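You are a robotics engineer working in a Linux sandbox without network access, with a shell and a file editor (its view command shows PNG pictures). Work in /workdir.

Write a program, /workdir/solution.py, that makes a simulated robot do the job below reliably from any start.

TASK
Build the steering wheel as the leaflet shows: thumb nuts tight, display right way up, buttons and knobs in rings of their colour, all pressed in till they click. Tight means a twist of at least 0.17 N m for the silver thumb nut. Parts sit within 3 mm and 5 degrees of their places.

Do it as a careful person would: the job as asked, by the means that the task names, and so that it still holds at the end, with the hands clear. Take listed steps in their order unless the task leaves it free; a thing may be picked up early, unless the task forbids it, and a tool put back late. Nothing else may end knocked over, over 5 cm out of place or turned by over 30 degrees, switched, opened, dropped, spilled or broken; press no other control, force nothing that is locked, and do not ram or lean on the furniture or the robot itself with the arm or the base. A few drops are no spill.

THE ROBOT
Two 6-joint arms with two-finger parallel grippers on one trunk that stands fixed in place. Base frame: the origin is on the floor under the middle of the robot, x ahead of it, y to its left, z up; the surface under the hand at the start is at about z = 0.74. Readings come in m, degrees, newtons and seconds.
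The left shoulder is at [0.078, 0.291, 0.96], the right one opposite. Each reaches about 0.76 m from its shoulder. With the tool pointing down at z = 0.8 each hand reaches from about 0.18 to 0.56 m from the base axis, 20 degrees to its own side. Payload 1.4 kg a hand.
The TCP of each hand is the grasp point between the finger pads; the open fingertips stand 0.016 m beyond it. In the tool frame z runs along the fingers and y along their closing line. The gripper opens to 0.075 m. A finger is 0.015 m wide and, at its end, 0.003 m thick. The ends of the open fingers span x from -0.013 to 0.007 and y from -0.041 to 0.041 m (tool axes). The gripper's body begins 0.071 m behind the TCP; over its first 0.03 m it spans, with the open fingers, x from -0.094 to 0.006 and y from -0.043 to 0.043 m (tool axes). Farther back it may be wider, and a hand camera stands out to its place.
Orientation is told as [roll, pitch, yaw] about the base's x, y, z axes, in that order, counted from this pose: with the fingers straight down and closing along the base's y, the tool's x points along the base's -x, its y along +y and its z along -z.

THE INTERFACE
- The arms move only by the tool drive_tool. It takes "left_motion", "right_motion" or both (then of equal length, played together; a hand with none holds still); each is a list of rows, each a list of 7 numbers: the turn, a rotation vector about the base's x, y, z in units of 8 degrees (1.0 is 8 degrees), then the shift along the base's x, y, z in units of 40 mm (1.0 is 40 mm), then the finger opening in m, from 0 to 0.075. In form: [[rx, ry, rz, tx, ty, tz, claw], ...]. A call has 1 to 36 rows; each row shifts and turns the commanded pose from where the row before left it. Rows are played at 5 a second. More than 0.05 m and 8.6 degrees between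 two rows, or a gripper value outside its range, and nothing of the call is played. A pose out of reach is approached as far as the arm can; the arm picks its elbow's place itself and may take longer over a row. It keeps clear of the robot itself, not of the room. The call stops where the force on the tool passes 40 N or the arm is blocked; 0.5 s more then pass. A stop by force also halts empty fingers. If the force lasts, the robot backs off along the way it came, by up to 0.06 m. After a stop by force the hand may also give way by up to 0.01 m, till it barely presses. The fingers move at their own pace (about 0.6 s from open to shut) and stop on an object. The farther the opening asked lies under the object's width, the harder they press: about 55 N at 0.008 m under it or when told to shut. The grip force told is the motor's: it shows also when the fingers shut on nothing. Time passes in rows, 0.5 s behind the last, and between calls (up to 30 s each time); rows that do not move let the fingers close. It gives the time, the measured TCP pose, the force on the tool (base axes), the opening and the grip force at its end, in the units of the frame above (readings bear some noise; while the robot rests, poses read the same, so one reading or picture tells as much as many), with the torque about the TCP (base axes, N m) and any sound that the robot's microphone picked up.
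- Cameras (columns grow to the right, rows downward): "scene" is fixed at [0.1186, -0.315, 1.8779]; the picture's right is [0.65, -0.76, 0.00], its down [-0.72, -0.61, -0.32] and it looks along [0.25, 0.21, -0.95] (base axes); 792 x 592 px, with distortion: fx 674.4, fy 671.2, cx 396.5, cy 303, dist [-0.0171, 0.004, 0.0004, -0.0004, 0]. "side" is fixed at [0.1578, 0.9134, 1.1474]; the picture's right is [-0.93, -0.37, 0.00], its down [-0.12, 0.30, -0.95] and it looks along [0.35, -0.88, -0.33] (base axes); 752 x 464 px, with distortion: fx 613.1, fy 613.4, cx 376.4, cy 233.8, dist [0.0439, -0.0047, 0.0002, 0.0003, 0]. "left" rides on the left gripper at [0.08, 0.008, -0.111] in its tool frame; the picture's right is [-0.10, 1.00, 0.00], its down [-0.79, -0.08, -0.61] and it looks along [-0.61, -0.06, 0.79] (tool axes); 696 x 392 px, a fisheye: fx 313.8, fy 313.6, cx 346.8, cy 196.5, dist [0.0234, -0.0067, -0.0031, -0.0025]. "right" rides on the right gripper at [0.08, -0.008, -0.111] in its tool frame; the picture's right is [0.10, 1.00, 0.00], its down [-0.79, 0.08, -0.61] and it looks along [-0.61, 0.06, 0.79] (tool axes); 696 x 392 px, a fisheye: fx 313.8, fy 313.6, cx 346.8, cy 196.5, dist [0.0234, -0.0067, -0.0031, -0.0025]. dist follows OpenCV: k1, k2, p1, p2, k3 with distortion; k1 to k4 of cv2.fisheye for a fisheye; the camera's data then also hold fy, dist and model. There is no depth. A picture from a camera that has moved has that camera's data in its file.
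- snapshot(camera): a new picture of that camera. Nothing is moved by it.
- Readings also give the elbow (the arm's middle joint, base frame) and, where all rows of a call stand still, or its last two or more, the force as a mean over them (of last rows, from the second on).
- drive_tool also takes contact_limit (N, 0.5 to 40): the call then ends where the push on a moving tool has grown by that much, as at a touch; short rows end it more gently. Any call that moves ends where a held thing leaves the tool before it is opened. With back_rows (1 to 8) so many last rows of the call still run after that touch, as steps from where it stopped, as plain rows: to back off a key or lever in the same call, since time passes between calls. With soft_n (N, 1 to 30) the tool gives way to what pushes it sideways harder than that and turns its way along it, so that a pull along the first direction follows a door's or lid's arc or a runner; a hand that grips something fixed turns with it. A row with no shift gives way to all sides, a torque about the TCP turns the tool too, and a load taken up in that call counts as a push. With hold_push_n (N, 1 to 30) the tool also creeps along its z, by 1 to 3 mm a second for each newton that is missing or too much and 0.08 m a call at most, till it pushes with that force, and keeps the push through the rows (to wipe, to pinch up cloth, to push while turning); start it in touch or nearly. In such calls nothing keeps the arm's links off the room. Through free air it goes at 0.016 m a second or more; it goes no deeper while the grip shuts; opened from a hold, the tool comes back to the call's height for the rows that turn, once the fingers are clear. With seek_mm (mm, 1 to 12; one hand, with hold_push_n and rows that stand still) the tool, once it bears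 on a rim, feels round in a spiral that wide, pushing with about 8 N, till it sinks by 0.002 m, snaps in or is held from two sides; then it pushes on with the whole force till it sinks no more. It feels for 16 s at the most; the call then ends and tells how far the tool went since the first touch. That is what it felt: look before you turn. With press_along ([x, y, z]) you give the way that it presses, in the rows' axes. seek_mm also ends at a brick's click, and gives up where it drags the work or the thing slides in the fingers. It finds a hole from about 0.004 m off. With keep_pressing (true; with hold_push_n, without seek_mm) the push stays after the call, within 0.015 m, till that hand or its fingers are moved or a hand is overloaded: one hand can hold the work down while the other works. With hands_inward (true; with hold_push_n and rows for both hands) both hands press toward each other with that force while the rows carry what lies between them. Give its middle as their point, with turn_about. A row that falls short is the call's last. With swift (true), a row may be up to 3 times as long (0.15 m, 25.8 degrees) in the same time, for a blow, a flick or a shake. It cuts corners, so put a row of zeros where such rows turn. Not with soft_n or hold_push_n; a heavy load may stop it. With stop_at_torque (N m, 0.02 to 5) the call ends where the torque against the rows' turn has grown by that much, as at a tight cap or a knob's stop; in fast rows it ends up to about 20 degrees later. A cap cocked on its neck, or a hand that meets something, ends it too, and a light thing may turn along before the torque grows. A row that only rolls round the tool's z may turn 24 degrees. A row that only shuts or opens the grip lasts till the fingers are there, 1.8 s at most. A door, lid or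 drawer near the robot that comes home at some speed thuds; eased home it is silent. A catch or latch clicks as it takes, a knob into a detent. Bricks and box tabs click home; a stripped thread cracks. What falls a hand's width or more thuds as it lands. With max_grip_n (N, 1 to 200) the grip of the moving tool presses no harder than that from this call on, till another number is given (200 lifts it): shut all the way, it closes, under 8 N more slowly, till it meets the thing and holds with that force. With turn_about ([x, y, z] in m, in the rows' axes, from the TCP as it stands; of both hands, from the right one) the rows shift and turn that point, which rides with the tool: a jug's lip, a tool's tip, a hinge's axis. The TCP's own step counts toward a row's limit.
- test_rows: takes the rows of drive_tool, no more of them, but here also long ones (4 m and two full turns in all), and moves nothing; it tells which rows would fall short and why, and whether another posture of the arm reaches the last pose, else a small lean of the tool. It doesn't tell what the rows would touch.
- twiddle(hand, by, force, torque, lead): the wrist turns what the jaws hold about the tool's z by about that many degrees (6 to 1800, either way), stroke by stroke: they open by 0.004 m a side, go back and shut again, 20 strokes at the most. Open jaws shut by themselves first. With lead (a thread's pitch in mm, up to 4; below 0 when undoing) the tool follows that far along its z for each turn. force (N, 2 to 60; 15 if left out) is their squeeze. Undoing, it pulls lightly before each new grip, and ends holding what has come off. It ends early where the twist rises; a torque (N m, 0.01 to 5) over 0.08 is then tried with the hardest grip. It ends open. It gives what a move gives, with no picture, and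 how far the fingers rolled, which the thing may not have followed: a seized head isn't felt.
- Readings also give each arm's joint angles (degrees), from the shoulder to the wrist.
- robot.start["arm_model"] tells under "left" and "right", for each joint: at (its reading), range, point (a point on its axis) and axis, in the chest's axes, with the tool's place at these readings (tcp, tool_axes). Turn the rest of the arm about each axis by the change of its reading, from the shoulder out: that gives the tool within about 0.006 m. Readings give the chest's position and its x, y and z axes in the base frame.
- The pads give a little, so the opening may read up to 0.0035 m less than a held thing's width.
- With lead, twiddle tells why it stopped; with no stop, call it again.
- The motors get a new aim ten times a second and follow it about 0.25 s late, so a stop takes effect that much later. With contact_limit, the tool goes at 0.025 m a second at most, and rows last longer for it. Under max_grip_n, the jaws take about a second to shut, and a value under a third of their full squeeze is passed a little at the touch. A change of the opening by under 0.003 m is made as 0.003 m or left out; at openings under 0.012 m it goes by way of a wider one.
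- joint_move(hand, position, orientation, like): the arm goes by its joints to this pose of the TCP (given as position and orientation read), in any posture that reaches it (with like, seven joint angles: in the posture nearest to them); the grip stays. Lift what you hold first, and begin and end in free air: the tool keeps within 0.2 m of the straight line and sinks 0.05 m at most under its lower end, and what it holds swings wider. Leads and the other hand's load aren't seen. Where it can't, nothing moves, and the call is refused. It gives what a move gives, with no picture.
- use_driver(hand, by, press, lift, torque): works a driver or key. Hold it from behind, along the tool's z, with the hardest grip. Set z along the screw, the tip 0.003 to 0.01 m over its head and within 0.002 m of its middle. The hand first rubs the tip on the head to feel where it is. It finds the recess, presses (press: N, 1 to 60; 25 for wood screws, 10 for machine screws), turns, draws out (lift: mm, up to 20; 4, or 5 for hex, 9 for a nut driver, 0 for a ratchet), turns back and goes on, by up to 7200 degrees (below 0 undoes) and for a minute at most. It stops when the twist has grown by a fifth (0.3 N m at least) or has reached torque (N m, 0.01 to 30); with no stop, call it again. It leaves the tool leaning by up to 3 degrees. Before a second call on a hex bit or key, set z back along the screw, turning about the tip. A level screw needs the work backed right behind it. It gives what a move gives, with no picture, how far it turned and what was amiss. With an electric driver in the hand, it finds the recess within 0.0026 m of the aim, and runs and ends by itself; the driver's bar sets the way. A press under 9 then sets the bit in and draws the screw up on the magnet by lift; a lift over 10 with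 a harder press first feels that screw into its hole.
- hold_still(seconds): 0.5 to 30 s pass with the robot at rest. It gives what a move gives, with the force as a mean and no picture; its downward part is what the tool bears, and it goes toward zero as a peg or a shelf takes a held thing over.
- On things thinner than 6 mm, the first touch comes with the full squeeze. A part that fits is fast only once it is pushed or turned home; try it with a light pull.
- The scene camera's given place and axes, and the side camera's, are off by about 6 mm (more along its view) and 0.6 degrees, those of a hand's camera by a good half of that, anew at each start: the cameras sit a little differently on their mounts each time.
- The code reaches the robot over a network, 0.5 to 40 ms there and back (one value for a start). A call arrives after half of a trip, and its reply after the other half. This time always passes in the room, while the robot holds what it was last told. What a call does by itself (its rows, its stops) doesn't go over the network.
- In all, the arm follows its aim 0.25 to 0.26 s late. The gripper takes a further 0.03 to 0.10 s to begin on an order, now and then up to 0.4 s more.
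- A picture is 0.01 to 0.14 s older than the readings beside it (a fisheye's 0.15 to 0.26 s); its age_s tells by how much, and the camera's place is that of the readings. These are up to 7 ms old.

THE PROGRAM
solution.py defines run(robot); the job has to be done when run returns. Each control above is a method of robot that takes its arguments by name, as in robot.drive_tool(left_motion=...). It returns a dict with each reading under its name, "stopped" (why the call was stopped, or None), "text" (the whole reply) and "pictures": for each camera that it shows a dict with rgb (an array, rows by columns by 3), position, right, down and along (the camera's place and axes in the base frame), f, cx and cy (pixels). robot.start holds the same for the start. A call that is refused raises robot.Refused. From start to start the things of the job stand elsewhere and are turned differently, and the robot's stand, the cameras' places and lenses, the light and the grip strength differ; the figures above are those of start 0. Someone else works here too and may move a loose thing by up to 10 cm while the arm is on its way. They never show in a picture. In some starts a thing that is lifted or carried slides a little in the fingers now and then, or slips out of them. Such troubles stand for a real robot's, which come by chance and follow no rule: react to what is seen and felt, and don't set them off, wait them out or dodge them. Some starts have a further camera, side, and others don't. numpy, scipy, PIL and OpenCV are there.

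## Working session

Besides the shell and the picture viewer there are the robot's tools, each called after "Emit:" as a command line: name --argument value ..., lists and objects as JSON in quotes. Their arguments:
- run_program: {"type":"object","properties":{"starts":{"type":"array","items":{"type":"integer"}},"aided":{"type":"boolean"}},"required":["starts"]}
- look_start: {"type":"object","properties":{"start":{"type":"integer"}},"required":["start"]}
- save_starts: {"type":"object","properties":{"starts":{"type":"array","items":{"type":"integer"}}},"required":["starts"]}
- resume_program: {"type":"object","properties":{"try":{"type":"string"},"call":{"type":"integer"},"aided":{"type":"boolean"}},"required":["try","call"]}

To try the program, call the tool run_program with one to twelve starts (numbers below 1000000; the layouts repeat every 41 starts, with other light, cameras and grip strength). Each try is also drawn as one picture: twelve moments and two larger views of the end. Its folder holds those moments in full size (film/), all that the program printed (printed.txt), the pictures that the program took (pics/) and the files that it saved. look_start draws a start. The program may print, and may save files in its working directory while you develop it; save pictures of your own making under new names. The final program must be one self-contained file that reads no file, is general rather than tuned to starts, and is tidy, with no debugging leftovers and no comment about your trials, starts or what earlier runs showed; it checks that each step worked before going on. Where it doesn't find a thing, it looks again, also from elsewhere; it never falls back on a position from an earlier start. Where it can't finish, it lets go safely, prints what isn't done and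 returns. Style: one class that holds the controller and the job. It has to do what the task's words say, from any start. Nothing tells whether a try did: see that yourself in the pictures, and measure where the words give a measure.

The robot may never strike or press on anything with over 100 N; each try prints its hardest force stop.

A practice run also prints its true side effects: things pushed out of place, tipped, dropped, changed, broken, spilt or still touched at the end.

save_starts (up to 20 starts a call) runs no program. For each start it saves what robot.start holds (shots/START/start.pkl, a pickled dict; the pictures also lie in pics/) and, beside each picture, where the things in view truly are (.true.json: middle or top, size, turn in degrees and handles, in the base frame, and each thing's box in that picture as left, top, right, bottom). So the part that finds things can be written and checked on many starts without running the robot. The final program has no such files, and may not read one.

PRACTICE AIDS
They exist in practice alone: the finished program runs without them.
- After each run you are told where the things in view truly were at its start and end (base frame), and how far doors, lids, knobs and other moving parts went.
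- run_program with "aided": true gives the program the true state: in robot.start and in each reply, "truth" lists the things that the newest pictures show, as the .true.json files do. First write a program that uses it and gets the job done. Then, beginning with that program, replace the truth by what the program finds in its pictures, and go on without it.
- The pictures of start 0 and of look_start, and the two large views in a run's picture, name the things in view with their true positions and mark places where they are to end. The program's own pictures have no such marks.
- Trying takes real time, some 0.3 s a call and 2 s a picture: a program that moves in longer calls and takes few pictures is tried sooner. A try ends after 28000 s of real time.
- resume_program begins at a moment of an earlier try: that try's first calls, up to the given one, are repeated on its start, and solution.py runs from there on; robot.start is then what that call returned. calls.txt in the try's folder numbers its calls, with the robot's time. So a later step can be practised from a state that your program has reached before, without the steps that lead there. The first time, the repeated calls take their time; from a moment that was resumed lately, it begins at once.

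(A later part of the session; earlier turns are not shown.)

View /workdir/v/a.png

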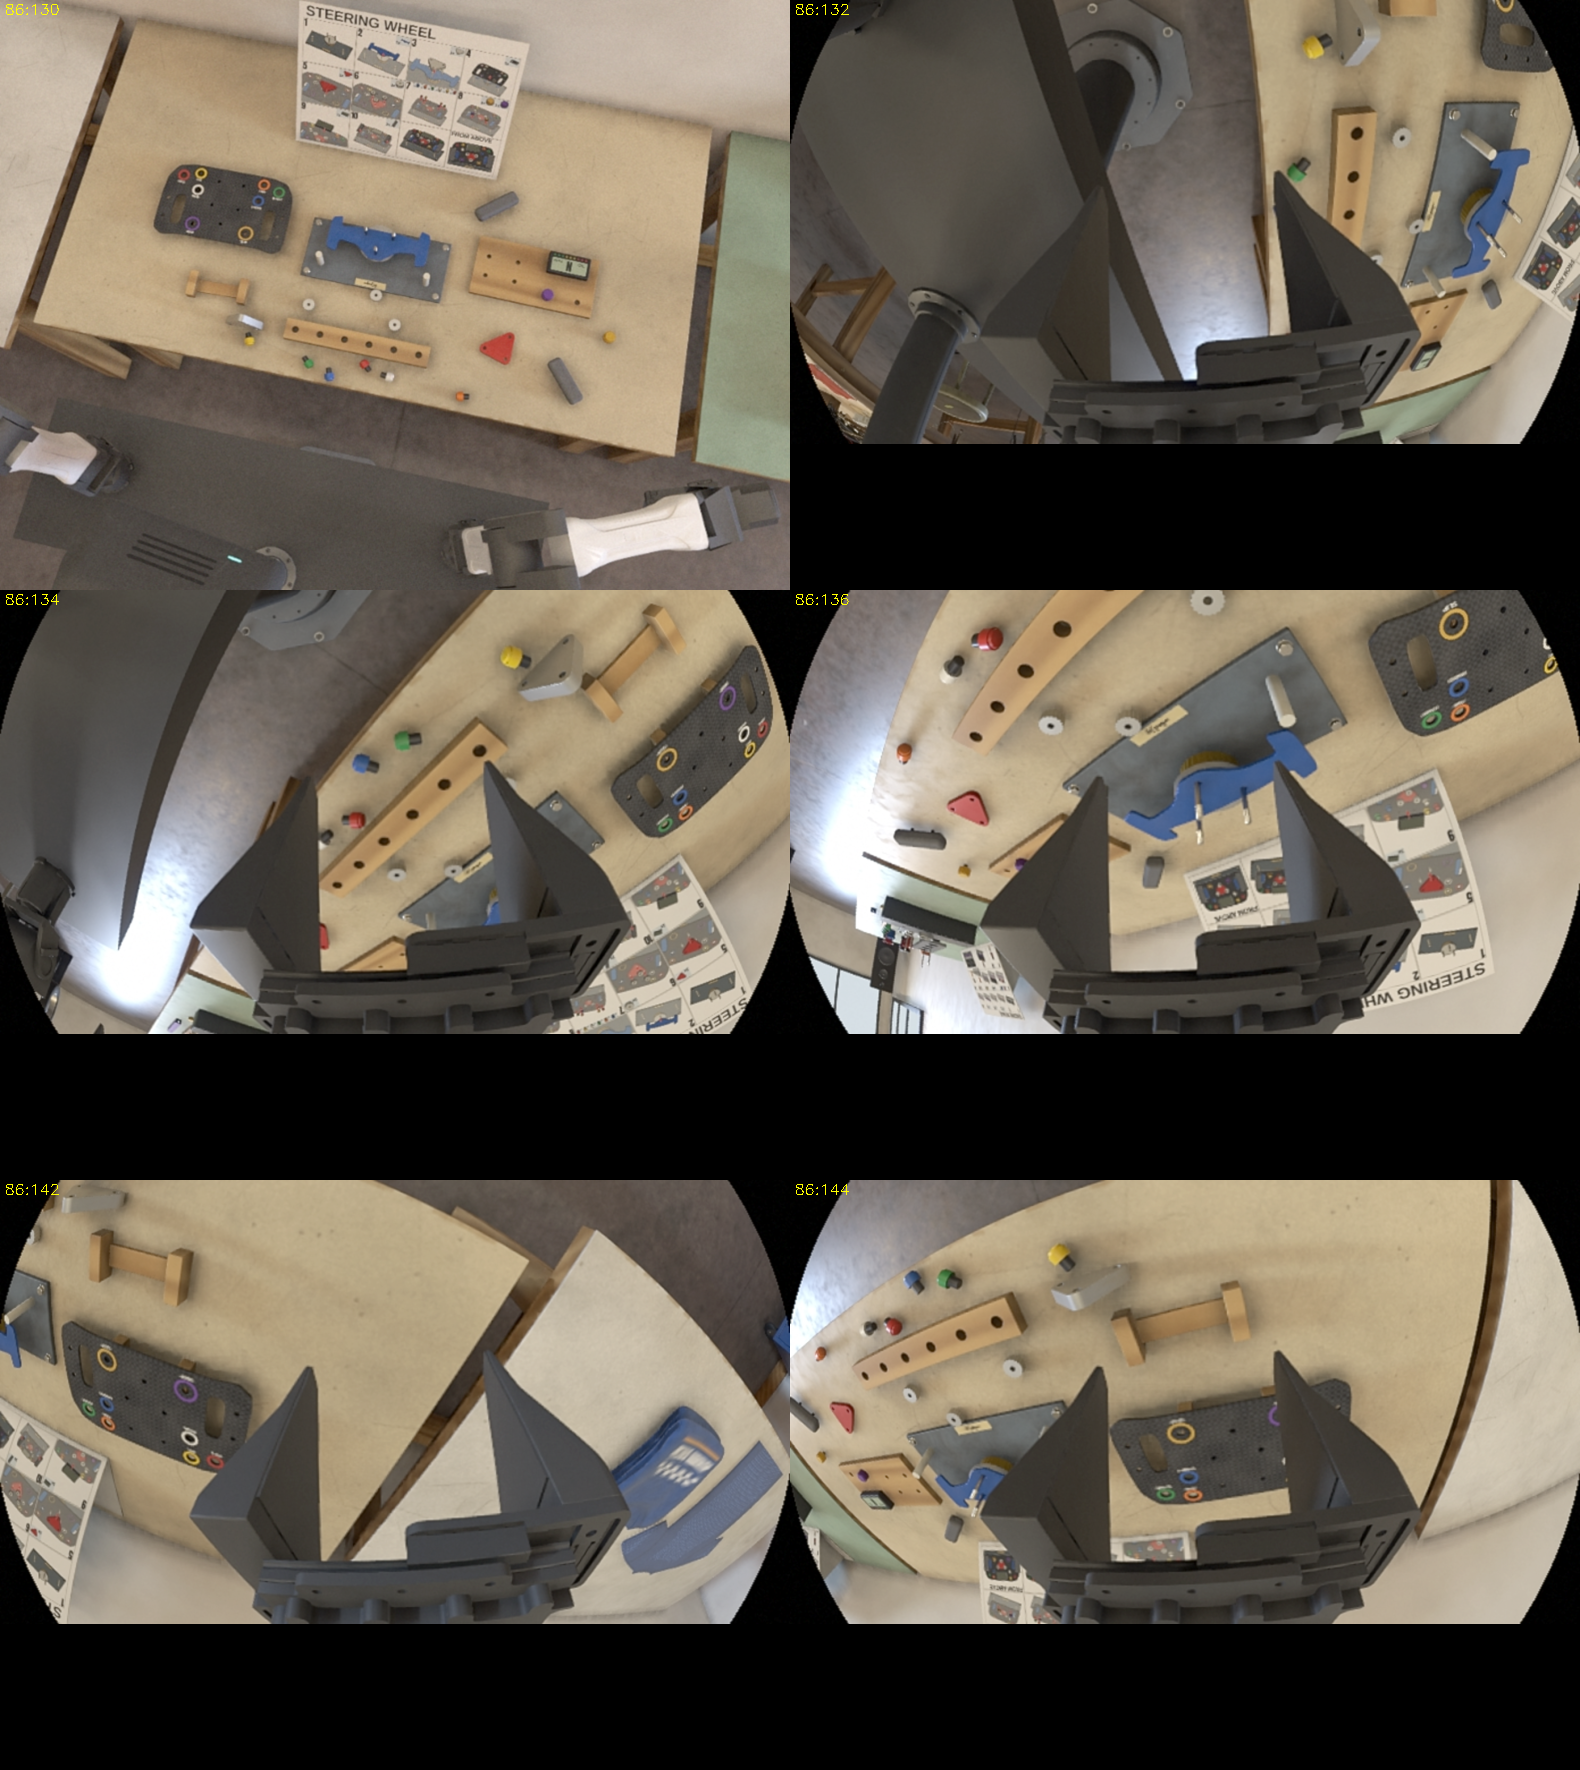

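```bash
cd /workdir && cat src/p5_parts.py
```

```text
# ---------------------------------------------------------------- the things of the job
# The jig's frame has its origin on the table under the hub, x to the right and y away from the robot.
# A part's frame has its origin on the face that comes to rest, with z up.

TABLE = 0.74
STUDS = ((27, 10), (-27, 10), (0, -26))
STUD_TIP = 82
DARK = np.array([-0.7, -0.7, -0.7])
SILVER = ((0.8, 0.8, 1.2), (-7, 0, 7))
WOOD = (5, 0, -5)
RINGS = {"white": (-62, 36), "blue": (62, 36), "yellow": (-65, 72), "orange": (65, 72), "red": (-98, 62),
         "green": (98, 62), "purple": (-54, -36), "gold": (54, -36)}
KNOBS = ("purple", "gold")
BUTTONS = tuple(colour for colour in RINGS if colour not in KNOBS)
CLICKING = ("button", "knob", "display", "grip")
RING_CONTRAST = {"red": (2, 0, 0), "yellow": (0.9, 0.9, 0), "white": (0.5, 0.5, 0.5), "green": (0, 2, 0),
                 "orange": (1.4, 0, 0), "blue": (0, 0, 2), "purple": (1, 0, 1.5), "gold": (0.9, 0.9, 0)}
CAP_CONTRAST = {"red": (2, -2, 0), "yellow": (0.7, 0.7, -1.4), "white": SILVER, "green": (-2, 2, 0),
                "orange": (1.3, 0, -1.3), "blue": (-1, 0, 1), "purple": (0, -1.5, 1.5), "gold": (0.7, 0.7, -1.4)}
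LIGHT_GROUNDS = ("bench", "wood", "white", "red")
ANY_TURN = tuple(range(0, 360, 15))
RING_DISCS = [prism(circle(x, y, 8, 8), 3, 4) for x, y in RINGS.values()]
NUT_OVERTURNED = shift(z=12.5 * MM) @ spin("y", 180)


def holes(centres, radius, z, contrast=(-1, -1, -1)):
    return [mark(circle(x, y, radius), z, contrast, 0.005) for x, y in centres]


def box_outline(half_x, half_y, radius):
    return rounded(rectangle(radius - half_x, half_x - radius, radius - half_y, half_y - radius), radius)


def turned_body(profile, contrast):
    """A convex body of revolution from pairs of radius and height."""
    return solid(np.concatenate([at_height(circle(0, 0, radius), z) for radius, z in profile]), contrast, 0.005)


def lying(height, axis="y", tilt=0.0, odds=1.0):
    """A way to rest on a level top, and how readily it is believed."""
    return shift(z=height * MM) @ spin(axis, tilt), odds


def holds(places, lows, pitches=np.arange(-28, 57, 4)):
    """Tool poses for these pinches at all pitches, with the fingers' lowest point at each of the heights; the first is the best."""
    index, low, pitch = combinations(range(len(places)), lows, pitches)
    x, y, yaw, width, slant = np.array([(*middle, *more) for middle, *more in places])[index.astype(int)].T
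    leans = tool_pose((0, 0, 0), yaw, pitch) @ pose(-PAD)
    return {"poses": shift(x * MM, y * MM, low * MM - lowest(leans, FINGER_TIPS)) @ leans, "widths": width * MM,
            "fault": slant / 50 + np.hypot(x, y) / 400 + (pitch - 8) ** 2 / 4000 + (low != lows[0]), "lying": np.zeros(len(x), bool)}


def some(ways, chosen):
    return {key: column[chosen] for key, column in ways.items()}


def overhang(ways):
    """How far the fingertips of these holds reach under the part's lower face."""
    return np.maximum(abs(ways["poses"][:, 2, 1]) * ways["widths"] / 2 - lowest(ways["poses"], FINGER_TIPS), 0.0)


def one_way(T, width):
    return {"poses": T[None], "widths": np.array([width])}


def corner_holds(outline, low):
    """Pinches from each corner of a rounded triangle to the side that lies opposite, square to it or at a slant."""
    points, places = along_loop(at_height(outline, 0), 0.5)[0][:, :2], []
    for (corner, facing), slant in itertools.product(zip(STUDS, (-53.1, 53.1, 0)), range(-24, 25, 8)):
        frame = spin("z", facing + slant)[:2, :2]
        across, along = ((points - corner) @ frame).T
        near, far = along[abs(across) < 7].min(), along[abs(across) < 7].max()
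        if far - near < 66:
            places += [(corner + frame[:, 1] * (near + far) / 2, facing + slant + flip, far - near, slant ** 2 / 8) for flip in (0, 180)]
    return holds(places, [low])


def round_holds(radius, height, low):
    """Ways to hold a round part that stands, and one that lies with its x downward; the steepest of these can seat it."""
    yaw, pitch = np.array([(0, pitch) for pitch in range(54, 111, 4)] + [(180, -pitch) for pitch in range(46, 103, 4)]).T
    leans, steep = tool_pose((0, 0, 0), yaw, pitch), (0 < pitch) & (pitch < 78)
    tips, z = carry(leans, FINGER_TIPS), height / 2 * MM - carry(leans, [PAD])[:, 0, 2]
    z = np.where(steep, np.maximum(z, 1.2 * MM - tips[..., 2].min(1)), z)
    on_its_side = {"poses": shift((radius - 1.8) * MM - tips[..., 0].max(1), 0, z) @ leans, "widths": np.full(len(z), 2 * radius * MM),
                   "fault": 0.3 + steep * (pitch - 58) ** 2 / 400, "lying": np.ones(len(z), bool)}
    return joined(holds([((0, 0), yaw, 2 * radius, 0) for yaw in ANY_TURN], [low]), on_its_side)


def long_holds(width):
    return holds([((x, 0), yaw, width, abs(x)) for x in (0, -12, 12) for yaw in (0, 180)], [2.5])


def flat_holds(thickness):
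    """Pinches on the top and between the pins of a long part that lies on its side."""
    poses = shift(z=thickness / 2 * MM) @ spin("x", np.array([90, 90, -90, -90])) @ tool_pose((0, 0, 0), np.array([0, 180, 0, 180]), 0) @ pose(-PAD)
    return {"poses": poses, "widths": np.full(4, thickness * MM), "fault": np.zeros(4), "lying": np.ones(4, bool)}


def leaning_holds(width, height, overlap=4.5):
    """Pinches from the foot of a block's near side to its far upper edge, for a hand that leans to reach far.
    A slight lean does not last, for the fingers turn the block square."""
    roll, yaw, pitch, skew, short = combinations(range(4, 23, 2), (0, 180), (24, 30, 36, 40, 44, 48, 50, 53), (0, 4, 8), (0, 13, 25))
    cos, sin = np.cos(np.radians(roll)), np.sin(np.radians(roll))
    foot = np.minimum((height * cos - width * sin - overlap) / cos, 2.5)
    near, far = np.maximum(foot, 0) * sin - width / 2 * cos, width / 2 * cos + height * sin
    poses = spin("x", roll) @ shift(0, (near + far) / 2 * MM, (width / 2 * sin + foot * cos) * MM) @ touching(tool_pose((0, 0, 0), yaw, pitch))
    ahead = np.sign(poses[:, 0, 2])
    return {"poses": shift(-ahead * short * MM) @ spin("z", skew * ahead) @ poses, "widths": (far - near + skew / 8) * MM,
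            "fault": 0.2 + (roll < 8) + (roll / 25) ** 2 + (pitch - 8) ** 2 / 8000 + skew / 100 + (short / 50) ** 2, "lying": np.zeros(len(roll), bool)}


def joined(*tables):
    return {key: np.concatenate([ways[key] for ways in tables]) for key in tables[0]}


def skin_of(item):
    """Points all over a small part; a long one is taken without its pins."""
    if is_round(item):
        corners = corners_of(item["shape"])
        return np.linspace(corners, corners * (1, 1, 0) + item["core"], 4).reshape(-1, 3)
    corners = item["shape"][0]["points"]
    section = corners[ConvexHull(corners[:, 1:]).vertices] * (0, 1, 1)
    section = np.concatenate([section, along_loop(section, 3 * MM)[0]])
    return np.linspace(*(section + (sign * (corners[:, 0].max() - 3 * MM), 0, 0) for sign in (1, -1)), 45).reshape(-1, 3)


def rough_holds(item, T, floor):
    """Pinches on a part at T from any side and at a slant, as deep as the floor lets them go."""
    long, skin = is_long(item), skin_of(item)
    yaw, pitch, roll, outward = combinations(range(0, 360, 6 if long else 12), (-32, -16, 0, 16, 30, 38, 44, 49), range(-40, 41, 4), range(1 + long))
    poses = inverse(T) @ tool_pose(carry(T, item["core"]), yaw, pitch, roll) @ pose(-PAD)
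    line = abs(poses[:, :3, 1])
    along, up = np.degrees(np.arctan2(line[:, [0, 2]].T, [np.hypot(line[:, 1], line[:, 2]), np.hypot(line[:, 1], line[:, 0] * (not long))]))
    poses[:, 0, 3] -= outward * np.sign(poses[:, 0, 2]) * np.maximum(skin[:, 0].max() - (10 + 0.5 * along) * MM, 0.0)
    fault = (pitch - 8) ** 2 / 4000 + roll ** 2 / 1500 + 0.2 * outward
    fit, overturned = np.maximum(*(joint_room(arm_angles(hand, T @ poses @ shift(z=-0.035))) for hand in HANDS)) > -4, T[2, 2] < -0.75
    if long:
        between_pins = (up > 78) & (along < 10) & (outward == 0) & (0 <= pitch) & (pitch <= 30) & item["holds"]["lying"].any()
        fit &= (along < (30 if floor > TABLE else 54)) & ((up < item["slant"]) | between_pins)
        fault += (along / (18 if floor > TABLE else 45)) ** 2 + 2 * (up / item["slant"]) ** 2 * ~between_pins
        fault += overturned * np.where((outward > 0) & (pitch > 40), (along / 15) ** 2 - pitch / 25, 1.0)
    else:
        fit &= (pitch < -30) | (pitch > 40) | (not overturned)
        fault += np.minimum(up, 90 - up) / 90
    best = np.flatnonzero(fit)[np.argsort(fault[fit])[:3000]]
    poses, fault, leans = poses[best], fault[best], T @ poses[best]
    x, y, z = np.moveaxis(carry(inverse(poses), skin).astype(np.float32), -1, 0)
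    lifts = unit(leans[:, 2, :3] * (1, 0, 1))
    across = (unit(poses[:, :3, 1] * (not long, 1, 1)) @ skin.T).astype(np.float32)

    def reaches(values, rise):
        """The extremes of these values among the points that the fingers cover when they have risen by so much."""
        u, w = x - (rise * lifts[:, 0])[:, None], 15.5 * MM - z + (rise * lifts[:, 2])[:, None]
        covered = (w > np.maximum(0.2 * (4.5 * MM - u), 0)) & (u < 7 * MM) & (u > -4 * MM - 0.87 * w)
        return np.array([np.where(covered, sign * values, -1.0).max(1) for sign in (1, -1)])

    rise = 0.0
    for _ in range(2):
        sides = reaches(y, rise - 1 * MM)
        widths, middles = sides.sum(0), (sides[0] - sides[1]) / 2
        tips = lowest(leans @ shift(y=middles), FINGER_TIPS) - abs(leans[:, 2, 1]) * opening_for(leans, widths) / 2
        rise = np.maximum(floor - 0.5 * MM - tips, 0.0) / np.linalg.norm(leans[:, 2, :3:2], axis=1)
    missed = [(np.array([across.max(1), -across.min(1)]) - reaches(across, rise + margin * MM)).max(0) / MM for margin in (2.0, 5.0)]
    ways = {"poses": poses @ pose(rise[:, None] * lifts) @ shift(y=middles), "widths": widths, "fault": fault + 0.15 * np.minimum(missed[1], 4)}
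    return some(ways, (widths < WIDE_OPEN - 0.007) & (missed[0] < 1.5))


def thing(name, shape, paint, around, rests, turns=(0,), **more):
    """A thing's edges, its colours, points just off it, its ways to rest and the turns that leave it the same."""
    return {"name": name, "shape": shape, "paint": paint, "halo": around, "turns": turns,
            "rests": [T for T, _ in rests], "odds": [odds for _, odds in rests], "proud": 0.0, "lay": [0], "clear": 0.68, "shows": 0.5, **more}


def jig():
    base, hub, label = rectangle(-139.8, 139.8, -85.1, 39.5), circle(0, 0, 37, 48), rectangle(-30.3, 30.3, -82.9, -69.4)
    shape = [wall(base, 0, 7, ((-2.2, 0, 1.2), (-3, 0, 3))), mark(label, 7, (1.6, 0.4, -0.6)), wall(hub, 34, 40, SILVER, 0.012),
             prism(base, 0, 6.8), prism(circle(0, 0, 36.5), 34, 39.8), prism(circle(0, 0, 27), 7, 34)]
    shape += [prism(circle(x, -52.4, 6), 7, 58, ((1.5, 1, 0), (-5, 0, 6))) for x in (-105.4, 105.4)]
    shape += [prism(circle(x, y, 3, 8), 40, STUD_TIP) for x, y in STUDS]
    shape += [prism(circle(x, y, 6.5, 8), 7, 10) for x in (-128, 128) for y in (-74, 28)]
    paint = [patch(base, 7, "grey", 1, 4, [circle(0, 0, 50), label]), patch(hub, 40, "white", 0.6)]
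    spikes = np.array([(x, y, STUD_TIP) for x, y in STUDS] + [(x, -52.4, 58) for x in (-105.4, 105.4)]) * MM
    return thing("jig", shape, paint, halo(base, 3, (6, 12, 20)), [lying(0)], top=(base, 7, "grey"), spikes=spikes, clear=0.58)


def board(name, half_x, half_y, height, radius, centres, sockets, covered=()):
    """A wooden board with holes that parts stand in."""
    outline = rectangle(-half_x, half_x, -half_y, half_y)
    shape = [prism(outline, 0, height, WOOD, 0.02)] + holes(centres, radius, height)
    return thing(name, shape, [patch(outline, height, "wood", 1, 3, covered)], halo(outline, height / 2, (7, 13, 22)),
                 [lying(0)], top=(outline, height, "wood"),
                 sockets=[(kind, shift(x * MM, y * MM, height * MM) @ spin("z", yaw)) for kind, x, y, yaw in sockets])


def rack():
    centres = [(x, 0) for x in range(-120, 121, 48)]
    return board("rack", 140, 20, 18, 6.3, centres, [("button", x, y, 0) for x, y in centres])


def tray():
    centres = [(-95, 20), (-95, -20), (-37, 20), (-37, -20), (35, 32), (85, 32), (30, -32), (90, -32)]
    sockets = [("grip", -95, 0, 90), ("grip", -37, 0, 90), ("display", 60, 32, 0), ("knob", 30, -32, 0), ("knob", 90, -32, 0)]
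    return board("tray", 120, 60, 12, 3.8, centres, sockets, [rectangle(15, 105, 5, 60)])


def leaflet():
    sheet, rest = rectangle(-210, 210, 0, 297), lying(3, "x", 60)
    panels = [rectangle(112, 190, 18, 68), rectangle(20, 85, 28, 68), rectangle(-185, -125, 212, 232), rectangle(125, 178, 216, 238)]
    bench, _, _ = patch(rectangle(-210, 210, -30, 0), 1, "bench")
    paint = [patch(panel, 0, "dark") for panel in panels] + [patch(sheet, 0, "paper", 2, 4, panels)]
    return thing("leaflet", [prism(sheet, -4, 0, SILVER, 0.02)], paint + [(carry(inverse(rest[0]), bench), "bench", 2)],
                 halo(panels[0], 0, 12), [rest], ground="paper", clear=0.44)


def paddle_bar():
    outline = mirrored([(8.8, -37.7), (14.3, -35.3), (34.1, -18.6), (39.2, -15.1), (46.6, -12.8), (76, -10), (78.3, -32.8),
                        (80.9, -34.9), (95.3, -30.4), (97.8, -22.8), (97.9, 24.8), (95.4, 32.7), (81.7, 37), (78.4, 36.3),
                        (76.5, 16.5), (37.4, 22)])
    pieces = (rectangle(-98, -77, -34, 36), rectangle(77, 98, -34, 36), rectangle(-77, 77, -11, 19),
              np.array([(-38, -11), (-10, -37), (10, -37), (38, -11)]))
    shape = [wall(outline, 0, 4, (-0.9, 0, 0.9), 0.012)] + holes(STUDS, 3.45, 4, (1.2, 0, -1.2))
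    lobes = [((x, y), yaw, 20, 0) for x in (-87.5, 87.5) for y in (-23, 27) for yaw in (90, -90)]
    return thing("paddle bar", shape + [prism(piece, 0.5, 3.9) for piece in pieces], [patch(outline, 4, "blue")],
                 halo(outline, 2, (4, 8)), [lying(22), lying(0, odds=0.8)], kind="plate", depth=(STUD_TIP - 40) * MM, seat=shift(z=40 * MM),
                 holds=holds(lobes, [-5, 0.7]), lay=[], blocks=rectangle(-62, 62, -31, 31))


def wheel_plate():
    outline = mirrored([(39.4, -61.8), (74.8, -62), (88.6, -63.2), (100.5, -65.7), (110.5, -67.4), (119.8, -63.4), (128, -56.7),
                        (130.3, -44.9), (130.9, -9.3), (130.2, 28.2), (128.1, 52.1), (121.5, 66.7), (112.2, 80.4),
                        (97.2, 85.7), (78.8, 89.1), (39.4, 89.7)])
    shape, paint = [wall(outline, 0, 4, DARK), prism(outline * 0.98, 0.5, 3.9)], [patch(outline, 4, "rubber", 1, 4)]
    for colour, (x, y) in RINGS.items():
        outer, inner = (14.5, 10.9) if colour in KNOBS else (11.25, 7.4)
        contrast = np.array(RING_CONTRAST[colour])
        shape += [mark(circle(x, y, outer, 32), 4, contrast), mark(circle(x, y, inner, 32), 4, -contrast)]
        paint.append((at_height(circle(x, y, (outer + inner) / 2, 10), 4) * MM, colour, 0.06))
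    rims = [((x, -8), yaw, 29.5, 0) for x in (-115, 115) for yaw in (90, -90)]
    return thing("wheel plate", shape, paint, halo(outline, 2, (5, 10, 18)), [lying(22), lying(0, odds=0.8)], top=(outline, 4, "black"),
                 kind="plate", depth=(STUD_TIP - 58) * MM, seat=shift(z=58 * MM), holds=holds(rims, [-5, 0.7]), lay=[],
                 blocks=rectangle(-57, 57, -61, 61), clear=0.57)


def triangle(name, colour, height, seat, low):
    outline = rounded(STUDS, 9.25, 24)
    if colour == "white":
        shape = [mark(outline, height, SILVER, 0.008), prism(outline, 0, height)]
    else:
        shape = [prism(outline, 0, height, (1.2, -1.2, 0), 0.008)]
    on_edge = [(shift(z=gap * MM) @ spin("x", 90) @ spin("z", yaw), 0.65) for gap, yaw in ((19.3, 180), (24.9, 53.1), (24.9, -53.1))]
    return thing(name, shape + holes(STUDS, 3.35, height), [patch(outline, height, colour, 1, 2, [circle(*stud, 3) for stud in STUDS])],
                 halo(outline, height * 0.7, 6), [lying(0), *on_edge], top=(outline, height, colour), kind="plate",
                 depth=(STUD_TIP - seat) * MM, seat=shift(z=seat * MM), holds=corner_holds(outline, low))


def thumb_nut(number):
    outline = circle(0, 0, 11.22, 24)
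    shape = [mark(outline, 12.5, SILVER, 0.005), prism(outline, 0, 12.5)] + holes([(0, 0)], 3.04, 12.5)
    paint = [patch(outline, 12.5, "white", 1, 1.5, [circle(0, 0, 3.5)]), patch(circle(0, 0, 1.6), 12.2, "dark", 0.4, 0)]
    return thing(f"thumb nut {number + 1}", shape, paint, halo(outline, 8, 7), [lying(0), lying(11, "y", 90, 0.75)], ANY_TURN,
                 kind="nut", depth=12 * MM, proud=6 * MM, seat=shift(*np.r_[STUDS[number], 70] * MM), holds=round_holds(11, 12.5, 2.5),
                 core=6.3 * MM * UP, lay=[0, 1], shows=0.8, like_a_ring=True)


def with_second_look(item, paint, rests, **more):
    """A part that shows other colours when it lies upside down, or on another ground."""
    return {**item, "second look": {**item, "paint": paint, "rests": [T for T, _ in rests], "odds": [odds for _, odds in rests], **more}}


def button(colour):
    shape = [turned_body([(8.88, 0), (8.88, 9.1), (6, 12.55)], CAP_CONTRAST[colour]),
             turned_body([(4.6, -11.9), (5.48, -10.9), (5.48, 0)], (-1, -1, 0))]
    item = thing(colour + " button", shape, [(ball(6, 6.5), colour, 1), (ball(3.3, -7.5), "dark", 0.5)], ball(17, 6.5),
                 [lying(9, "y", 90), lying(8.6, "y", 73), lying(12.1, odds=0.85)], ANY_TURN,
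                 kind="button", depth=12 * MM, proud=1 * MM, seat=shift(*np.r_[RINGS[colour], 62] * MM), holds=round_holds(9, 9.3, 2),
                 core=4.7 * MM * UP)
    near_side = np.concatenate([at_height(circle(0, 0, 7.3)[7:14], z) for z in (0.5, 4, 7.5)]) * MM
    paint = [(near_side, colour.replace("white", "paper"), 1), (ball(3.8, -7), "dark", 0.7)]
    return with_second_look(item, paint, [lying(13.1, "y", 180)], halo=ball(18, 3), like_a_ring=True)


def knob(colour):
    shape = [turned_body([(11.1, 0), (11.1, 11.3), (8.6, 14)], CAP_CONTRAST[colour]), prism(circle(0, 0, 4, 8), -8, 0)]
    return thing(colour + " knob", shape, [patch(circle(0, 0, 11), 7, colour)], ball(20, 7),
                 [lying(8), lying(11.1, "y", 90, 0.8), lying(8.4, "y", 49, 0.8), lying(14, "y", 180, 0.85)], ANY_TURN,
                 kind="knob", depth=8 * MM, proud=1 * MM, seat=shift(*np.r_[RINGS[colour], 62] * MM), holds=round_holds(11, 11.3, 2.5),
                 core=5.7 * MM * UP, lay=[0, 1])


def display():
    outline, screen = box_outline(41, 21.5, 3), rectangle(-35.3, 35.3, -16.3, 10.9)
    shape = [prism(outline, 0, 15.5, (-0.7, -0.7, 0), 0.025), mark(screen, 15.5, (0, 1, 0), 0.006)]
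    paint = [patch(screen, 15.5, "screen"), patch(outline, 15.5, "dark", 1, 1.2, [screen])]
    on_edge = [lying(21.5, "x", tilt, 0.7) for tilt in (90, -90)]
    item = thing("display", shape + [prism(circle(x, 0, 3, 8), -8, 0) for x in (-25, 25)], paint, halo(outline, 10, 5),
                 [lying(8), lying(7.3, "x", 23, 0.9), lying(7.3, "x", -23, 0.9), *on_edge],
                 kind="display", depth=8 * MM, proud=1.5 * MM, seat=shift(0, 62 * MM, 62 * MM),
                 holds=joined(long_holds(44), leaning_holds(44, 16), flat_holds(15.5)), core=8 * MM * UP, slant=23, pins=25)
    return with_second_look(item, [patch(outline, 0, "rubber", 1, 3)], [lying(15.5, "x", 180, 0.7), *on_edge], seen_on=LIGHT_GROUNDS)


def grip(side):
    corner = 5.7 * unit(np.array([(1, 0, 0), (0, 1, 0), (0, 0, 1), (1, 1, 1), *itertools.permutations((0.87, 0.5, 0))]))
    body = np.concatenate([(corner + (40.7, 8.3, 3.5)) * signs for signs in itertools.product((1, -1), repeat=3)]) + 9.2 * UP
    shape = [solid(body, ((-3.2, 0, 2.5), (1.2, 1.2, 1.2)), 0.008)] + [prism(circle(x, 0, 2.8, 8), -8, 0, DARK, 0.003) for x in (-20, 20)]
    outline = box_outline(46, 14, 3)
    paint = [patch(outline, 9.2, "rubber", 1, 3), (np.array([(x, 0, z) for x in (-20, 20) for z in (-3.5, -6)]) * MM, "rubber", 0.2)]
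    rests = [lying(8), lying(7.6, "x", 42, 0.95), lying(14, "x", 90, 0.95), lying(18.4, "x", 180, 0.85)]
    item = thing(side + " grip", shape, paint, halo(outline, 9.2, 7), rests, (0, 180),
                 kind="grip", depth=8 * MM, proud=1.5 * MM, seat=shift(-116 * MM * side_of(side), -10 * MM, 62 * MM) @ spin("z", 90),
                 holds=joined(long_holds(28), flat_holds(18.4)), core=9.2 * MM * UP, slant=50, pins=20, seen_on=LIGHT_GROUNDS, shows=0.8)
    return with_second_look(item, [patch(outline, 9.2, "slate", 1, 3)], rests, seen_on=("black",))


def make_fixtures():
    return [jig(), rack(), tray(), leaflet()]


def make_parts():
    """The parts in the leaflet's order, each with its seat on the jig and the ways to hold it."""
    plates = [paddle_bar(), triangle("spacer", "white", 14, 44, 3), wheel_plate(), triangle("clamp plate", "red", 8, 62, 1.2)]
    return (plates + [thumb_nut(number) for number in range(3)] + [button(colour) for colour in BUTTONS]
            + [knob(colour) for colour in KNOBS] + [display()] + [grip(side) for side in HANDS])


def corners_of(shape):
    return np.concatenate([feature["points"] for feature in shape])


def middle_of(item):
    return item["paint"][0][0].mean(0)


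def is_round(item):
    return item["turns"] is ANY_TURN


def is_long(item):
    return "core" in item and not is_round(item)


def facing(item, poses, eye):
    """These poses of a thing; a long part is rolled about its core to face the eye."""
    if not is_long(item):
        return poses
    _, y, z = (np.einsum("ij,ijk->ik", eye - poses[:, :3, 3], poses[:, :3, :3]) - item["core"]).T
    return poses @ pose(item["core"]) @ spin("x", np.degrees(np.arctan2(-y, z))) @ pose(-item["core"])


def lies(item, T):
    """Whether a round part is on its side."""
    return is_round(item) & (abs(T[..., 2, 2]) < 0.75)


def alike(item, A, B):
    """Whether two poses of a thing are much the same."""
    agreement = (A[:3, :3] * (B @ spin("z", item["turns"]))[:, :3, :3]).sum(2)
    return (np.linalg.norm(carry(A, middle_of(item)) - carry(B, middle_of(item))) < 0.018
            and ((agreement[:, 0] > 0.8) & (agreement[:, 2] > 0.975)).any())


def squared(item, T, width):
    """A part's pose T in the tool's frame once the fingers have shut to this width; None if that fits none of its holds."""
    ways = item["holds"]
    misfit = abs(ways["widths"] - 1 * MM - width)
    if misfit.min() > 2 * MM:
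        return None
    if is_round(item):
        T = T @ spin("z", heading(T[1, :2]) - 90)
        T = T @ spin("z", 180 * (T[2, 0] < 0))
    lines = ways["poses"][:, :3, 1] @ T[:3, :3].T
    apart = np.linalg.norm(carry(T @ ways["poses"], [PAD])[:, 0] - PAD, axis=1)
    best = np.argmin(np.arccos(np.clip(lines[:, 1], -1, 1)) + 10 * apart + 0.25 * (misfit / MM) ** 2)
    if is_long(item) and unit(T[1, 1:3]) @ unit(ways["poses"][best, 1:3, 1]) < 0.55:
        return None
    axis = np.cross(lines[best], (0, 1, 0))
    T = pose(PAD, turn(unit(axis) * math.atan2(np.linalg.norm(axis), lines[best, 1]))) @ pose(-PAD) @ T
    return shift(y=-(T @ ways["poses"][best])[1, 3]) @ T


def boxes_of(shape, T):
    """Boxes around the solids of a shape."""
    yaw, faces = heading(T[:3, 1]), [T[:3, 2]] * int(0.1 < T[2, 2] < 0.9999)
    return [box_around(carry(T, feature["points"]), yaw, faces) for feature in shape if feature["kind"] == "solid"]
```

```bash
cd /workdir/dev && cat t2.py && python t2.py 035 86 129 146 "spacer" 0.381,0.175,0.767 2>&1 | cut -c1-200 | head -70
```

```text
from bel import *
import sys
run,s,a,z,name=sys.argv[1],int(sys.argv[2]),int(sys.argv[3]),int(sys.argv[4]),sys.argv[5]
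P=np.array([float(x) for x in sys.argv[6].split(',')])/1e3
ims=[]
for n in sorted(picmap(rundir(run,s))):
    if not a<=n<=z: continue
    b,v,d=load(run,s,n); b.known=set(b.known)-{name}; item=b.things[name]; b.lost={name}
    px=to_pixels(v['picture'],carry(inverse(v['camera']),P))
    if not in_picture(v['picture'],px): continue
    c=b.candidates(v,item)
    print(n,d['name'][0],' | '.join('%s%d %.2f p%.2f e%.2f %s'%('r' if o['item'] is item else 'B',o['rest'],o['score'],o['paint'],o['share'],'TRUE t%.0f z%.0f'%(math.degrees(math.acos(min(1,o['pose'][2,2]))),o['pose'][2,3]*1e3) if np.linalg.norm(carry(o['pose'],middle_of(item))-P)<.02 else tuple((centre_of(o)*1e3).round().astype(int).tolist())) for o in sorted(c,key=lambda o:-o['score'])[:3]))
    k=int(sys.argv[7]) if len(sys.argv)>7 else 80
    im=cv2.getRectSubPix(v['picture']['rgb'],(k,k),tuple(map(float,px))); im=cv2.resize((255*(im/255.)**.7).astype(np.uint8),(240,240),interpolation=cv2.INTER_CUBIC); cv2.putText(im,str(n),(4,14),0,.5,(255,255,0)); ims.append(im)
save(ims,6)
130 s r2 0.39 p0.50 e0.54 (807, -248, 764) | r-2 0.38 p0.77 e0.00 (789, -245, 795) | r-2 0.38 p0.77 e0.00 (772, -243, 840)
132 l r0 0.44 p0.55 e0.60 (776, -42, 754) | r0 0.42 p0.54 e0.55 (780, -44, 754) | r0 0.41 p0.53 e0.56 (780, -48, 754)
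140 s r-2 0.57 p0.78 e0.44 (435, 527, 813) | r-2 0.55 p0.78 e0.39 (437, 541, 795) | r-2 0.52 p0.78 e0.34 (443, 546, 773)
```

```bash
cd /workdir/dev && python t2.py 035 86 129 161 "spacer" 381,175,767 110 2>&1 | cut -c1-200 | head -70
```

```text
130 s r2 0.39 p0.50 e0.54 (807, -248, 764) | r-2 0.38 p0.77 e0.00 (789, -245, 795) | r-2 0.38 p0.77 e0.00 (772, -243, 840)
132 l r0 0.44 p0.55 e0.60 (776, -42, 754) | r0 0.42 p0.54 e0.55 (780, -44, 754) | r0 0.41 p0.53 e0.56 (780, -48, 754)
134 l r0 0.39 p0.45 e0.73 (776, 153, 754) | r-2 0.37 p0.74 e0.00 (655, 146, 810) | r-2 0.37 p0.74 e0.00 (668, 152, 803)
140 s r-2 0.57 p0.78 e0.44 (435, 527, 813) | r-2 0.55 p0.78 e0.39 (437, 541, 795) | r-2 0.52 p0.78 e0.34 (443, 546, 773)
142 l r-2 0.39 p0.78 e0.00 (606, 250, 846) | r-2 0.38 p0.75 e0.00 (669, 209, 808) | r-2 0.37 p0.48 e0.56 (650, 144, 825)
144 l r-2 0.31 p0.44 e0.42 (382, 598, 778) | r0 0.28 p0.39 e0.42 (399, 624, 754) | r-2 0.28 p0.55 e0.00 TRUE t102 z773
146 l r-2 0.39 p0.45 e0.74 (746, 600, 769) | r-2 0.36 p0.39 e0.82 (748, 606, 770) | r-2 0.31 p0.62 e0.00 TRUE t118 z776
149 r r0 0.44 p0.52 e0.69 (779, 73, 754) | r0 0.40 p0.48 e0.68 (783, 71, 754) | r-2 0.39 p0.78 e0.00 (659, 0, 815)
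151 r r-2 0.51 p0.68 e0.49 (741, -140, 767) | r-2 0.37 p0.75 e0.00 (636, -197, 824) | r0 0.37 p0.46 e0.59 (785, -224, 754)
153 r r-2 0.46 p0.65 e0.43 (728, -206, 776) | r-2 0.36 p0.72 e0.00 (663, 30, 813) | r0 0.34 p0.40 e0.69 (793, -223, 754)
156 s r-2 0.54 p0.74 e0.45 (792, -246, 803) | r2 0.38 p0.49 e0.54 (807, -248, 764) | r-2 0.37 p0.74 e0.00 (797, -246, 786)
160 r r-2 0.40 p0.50 e0.62 TRUE t81 z769 | r-2 0.40 p0.79 e0.00 (447, 441, 794) | r-2 0.39 p0.79 e0.00 (465, 456, 789)
```

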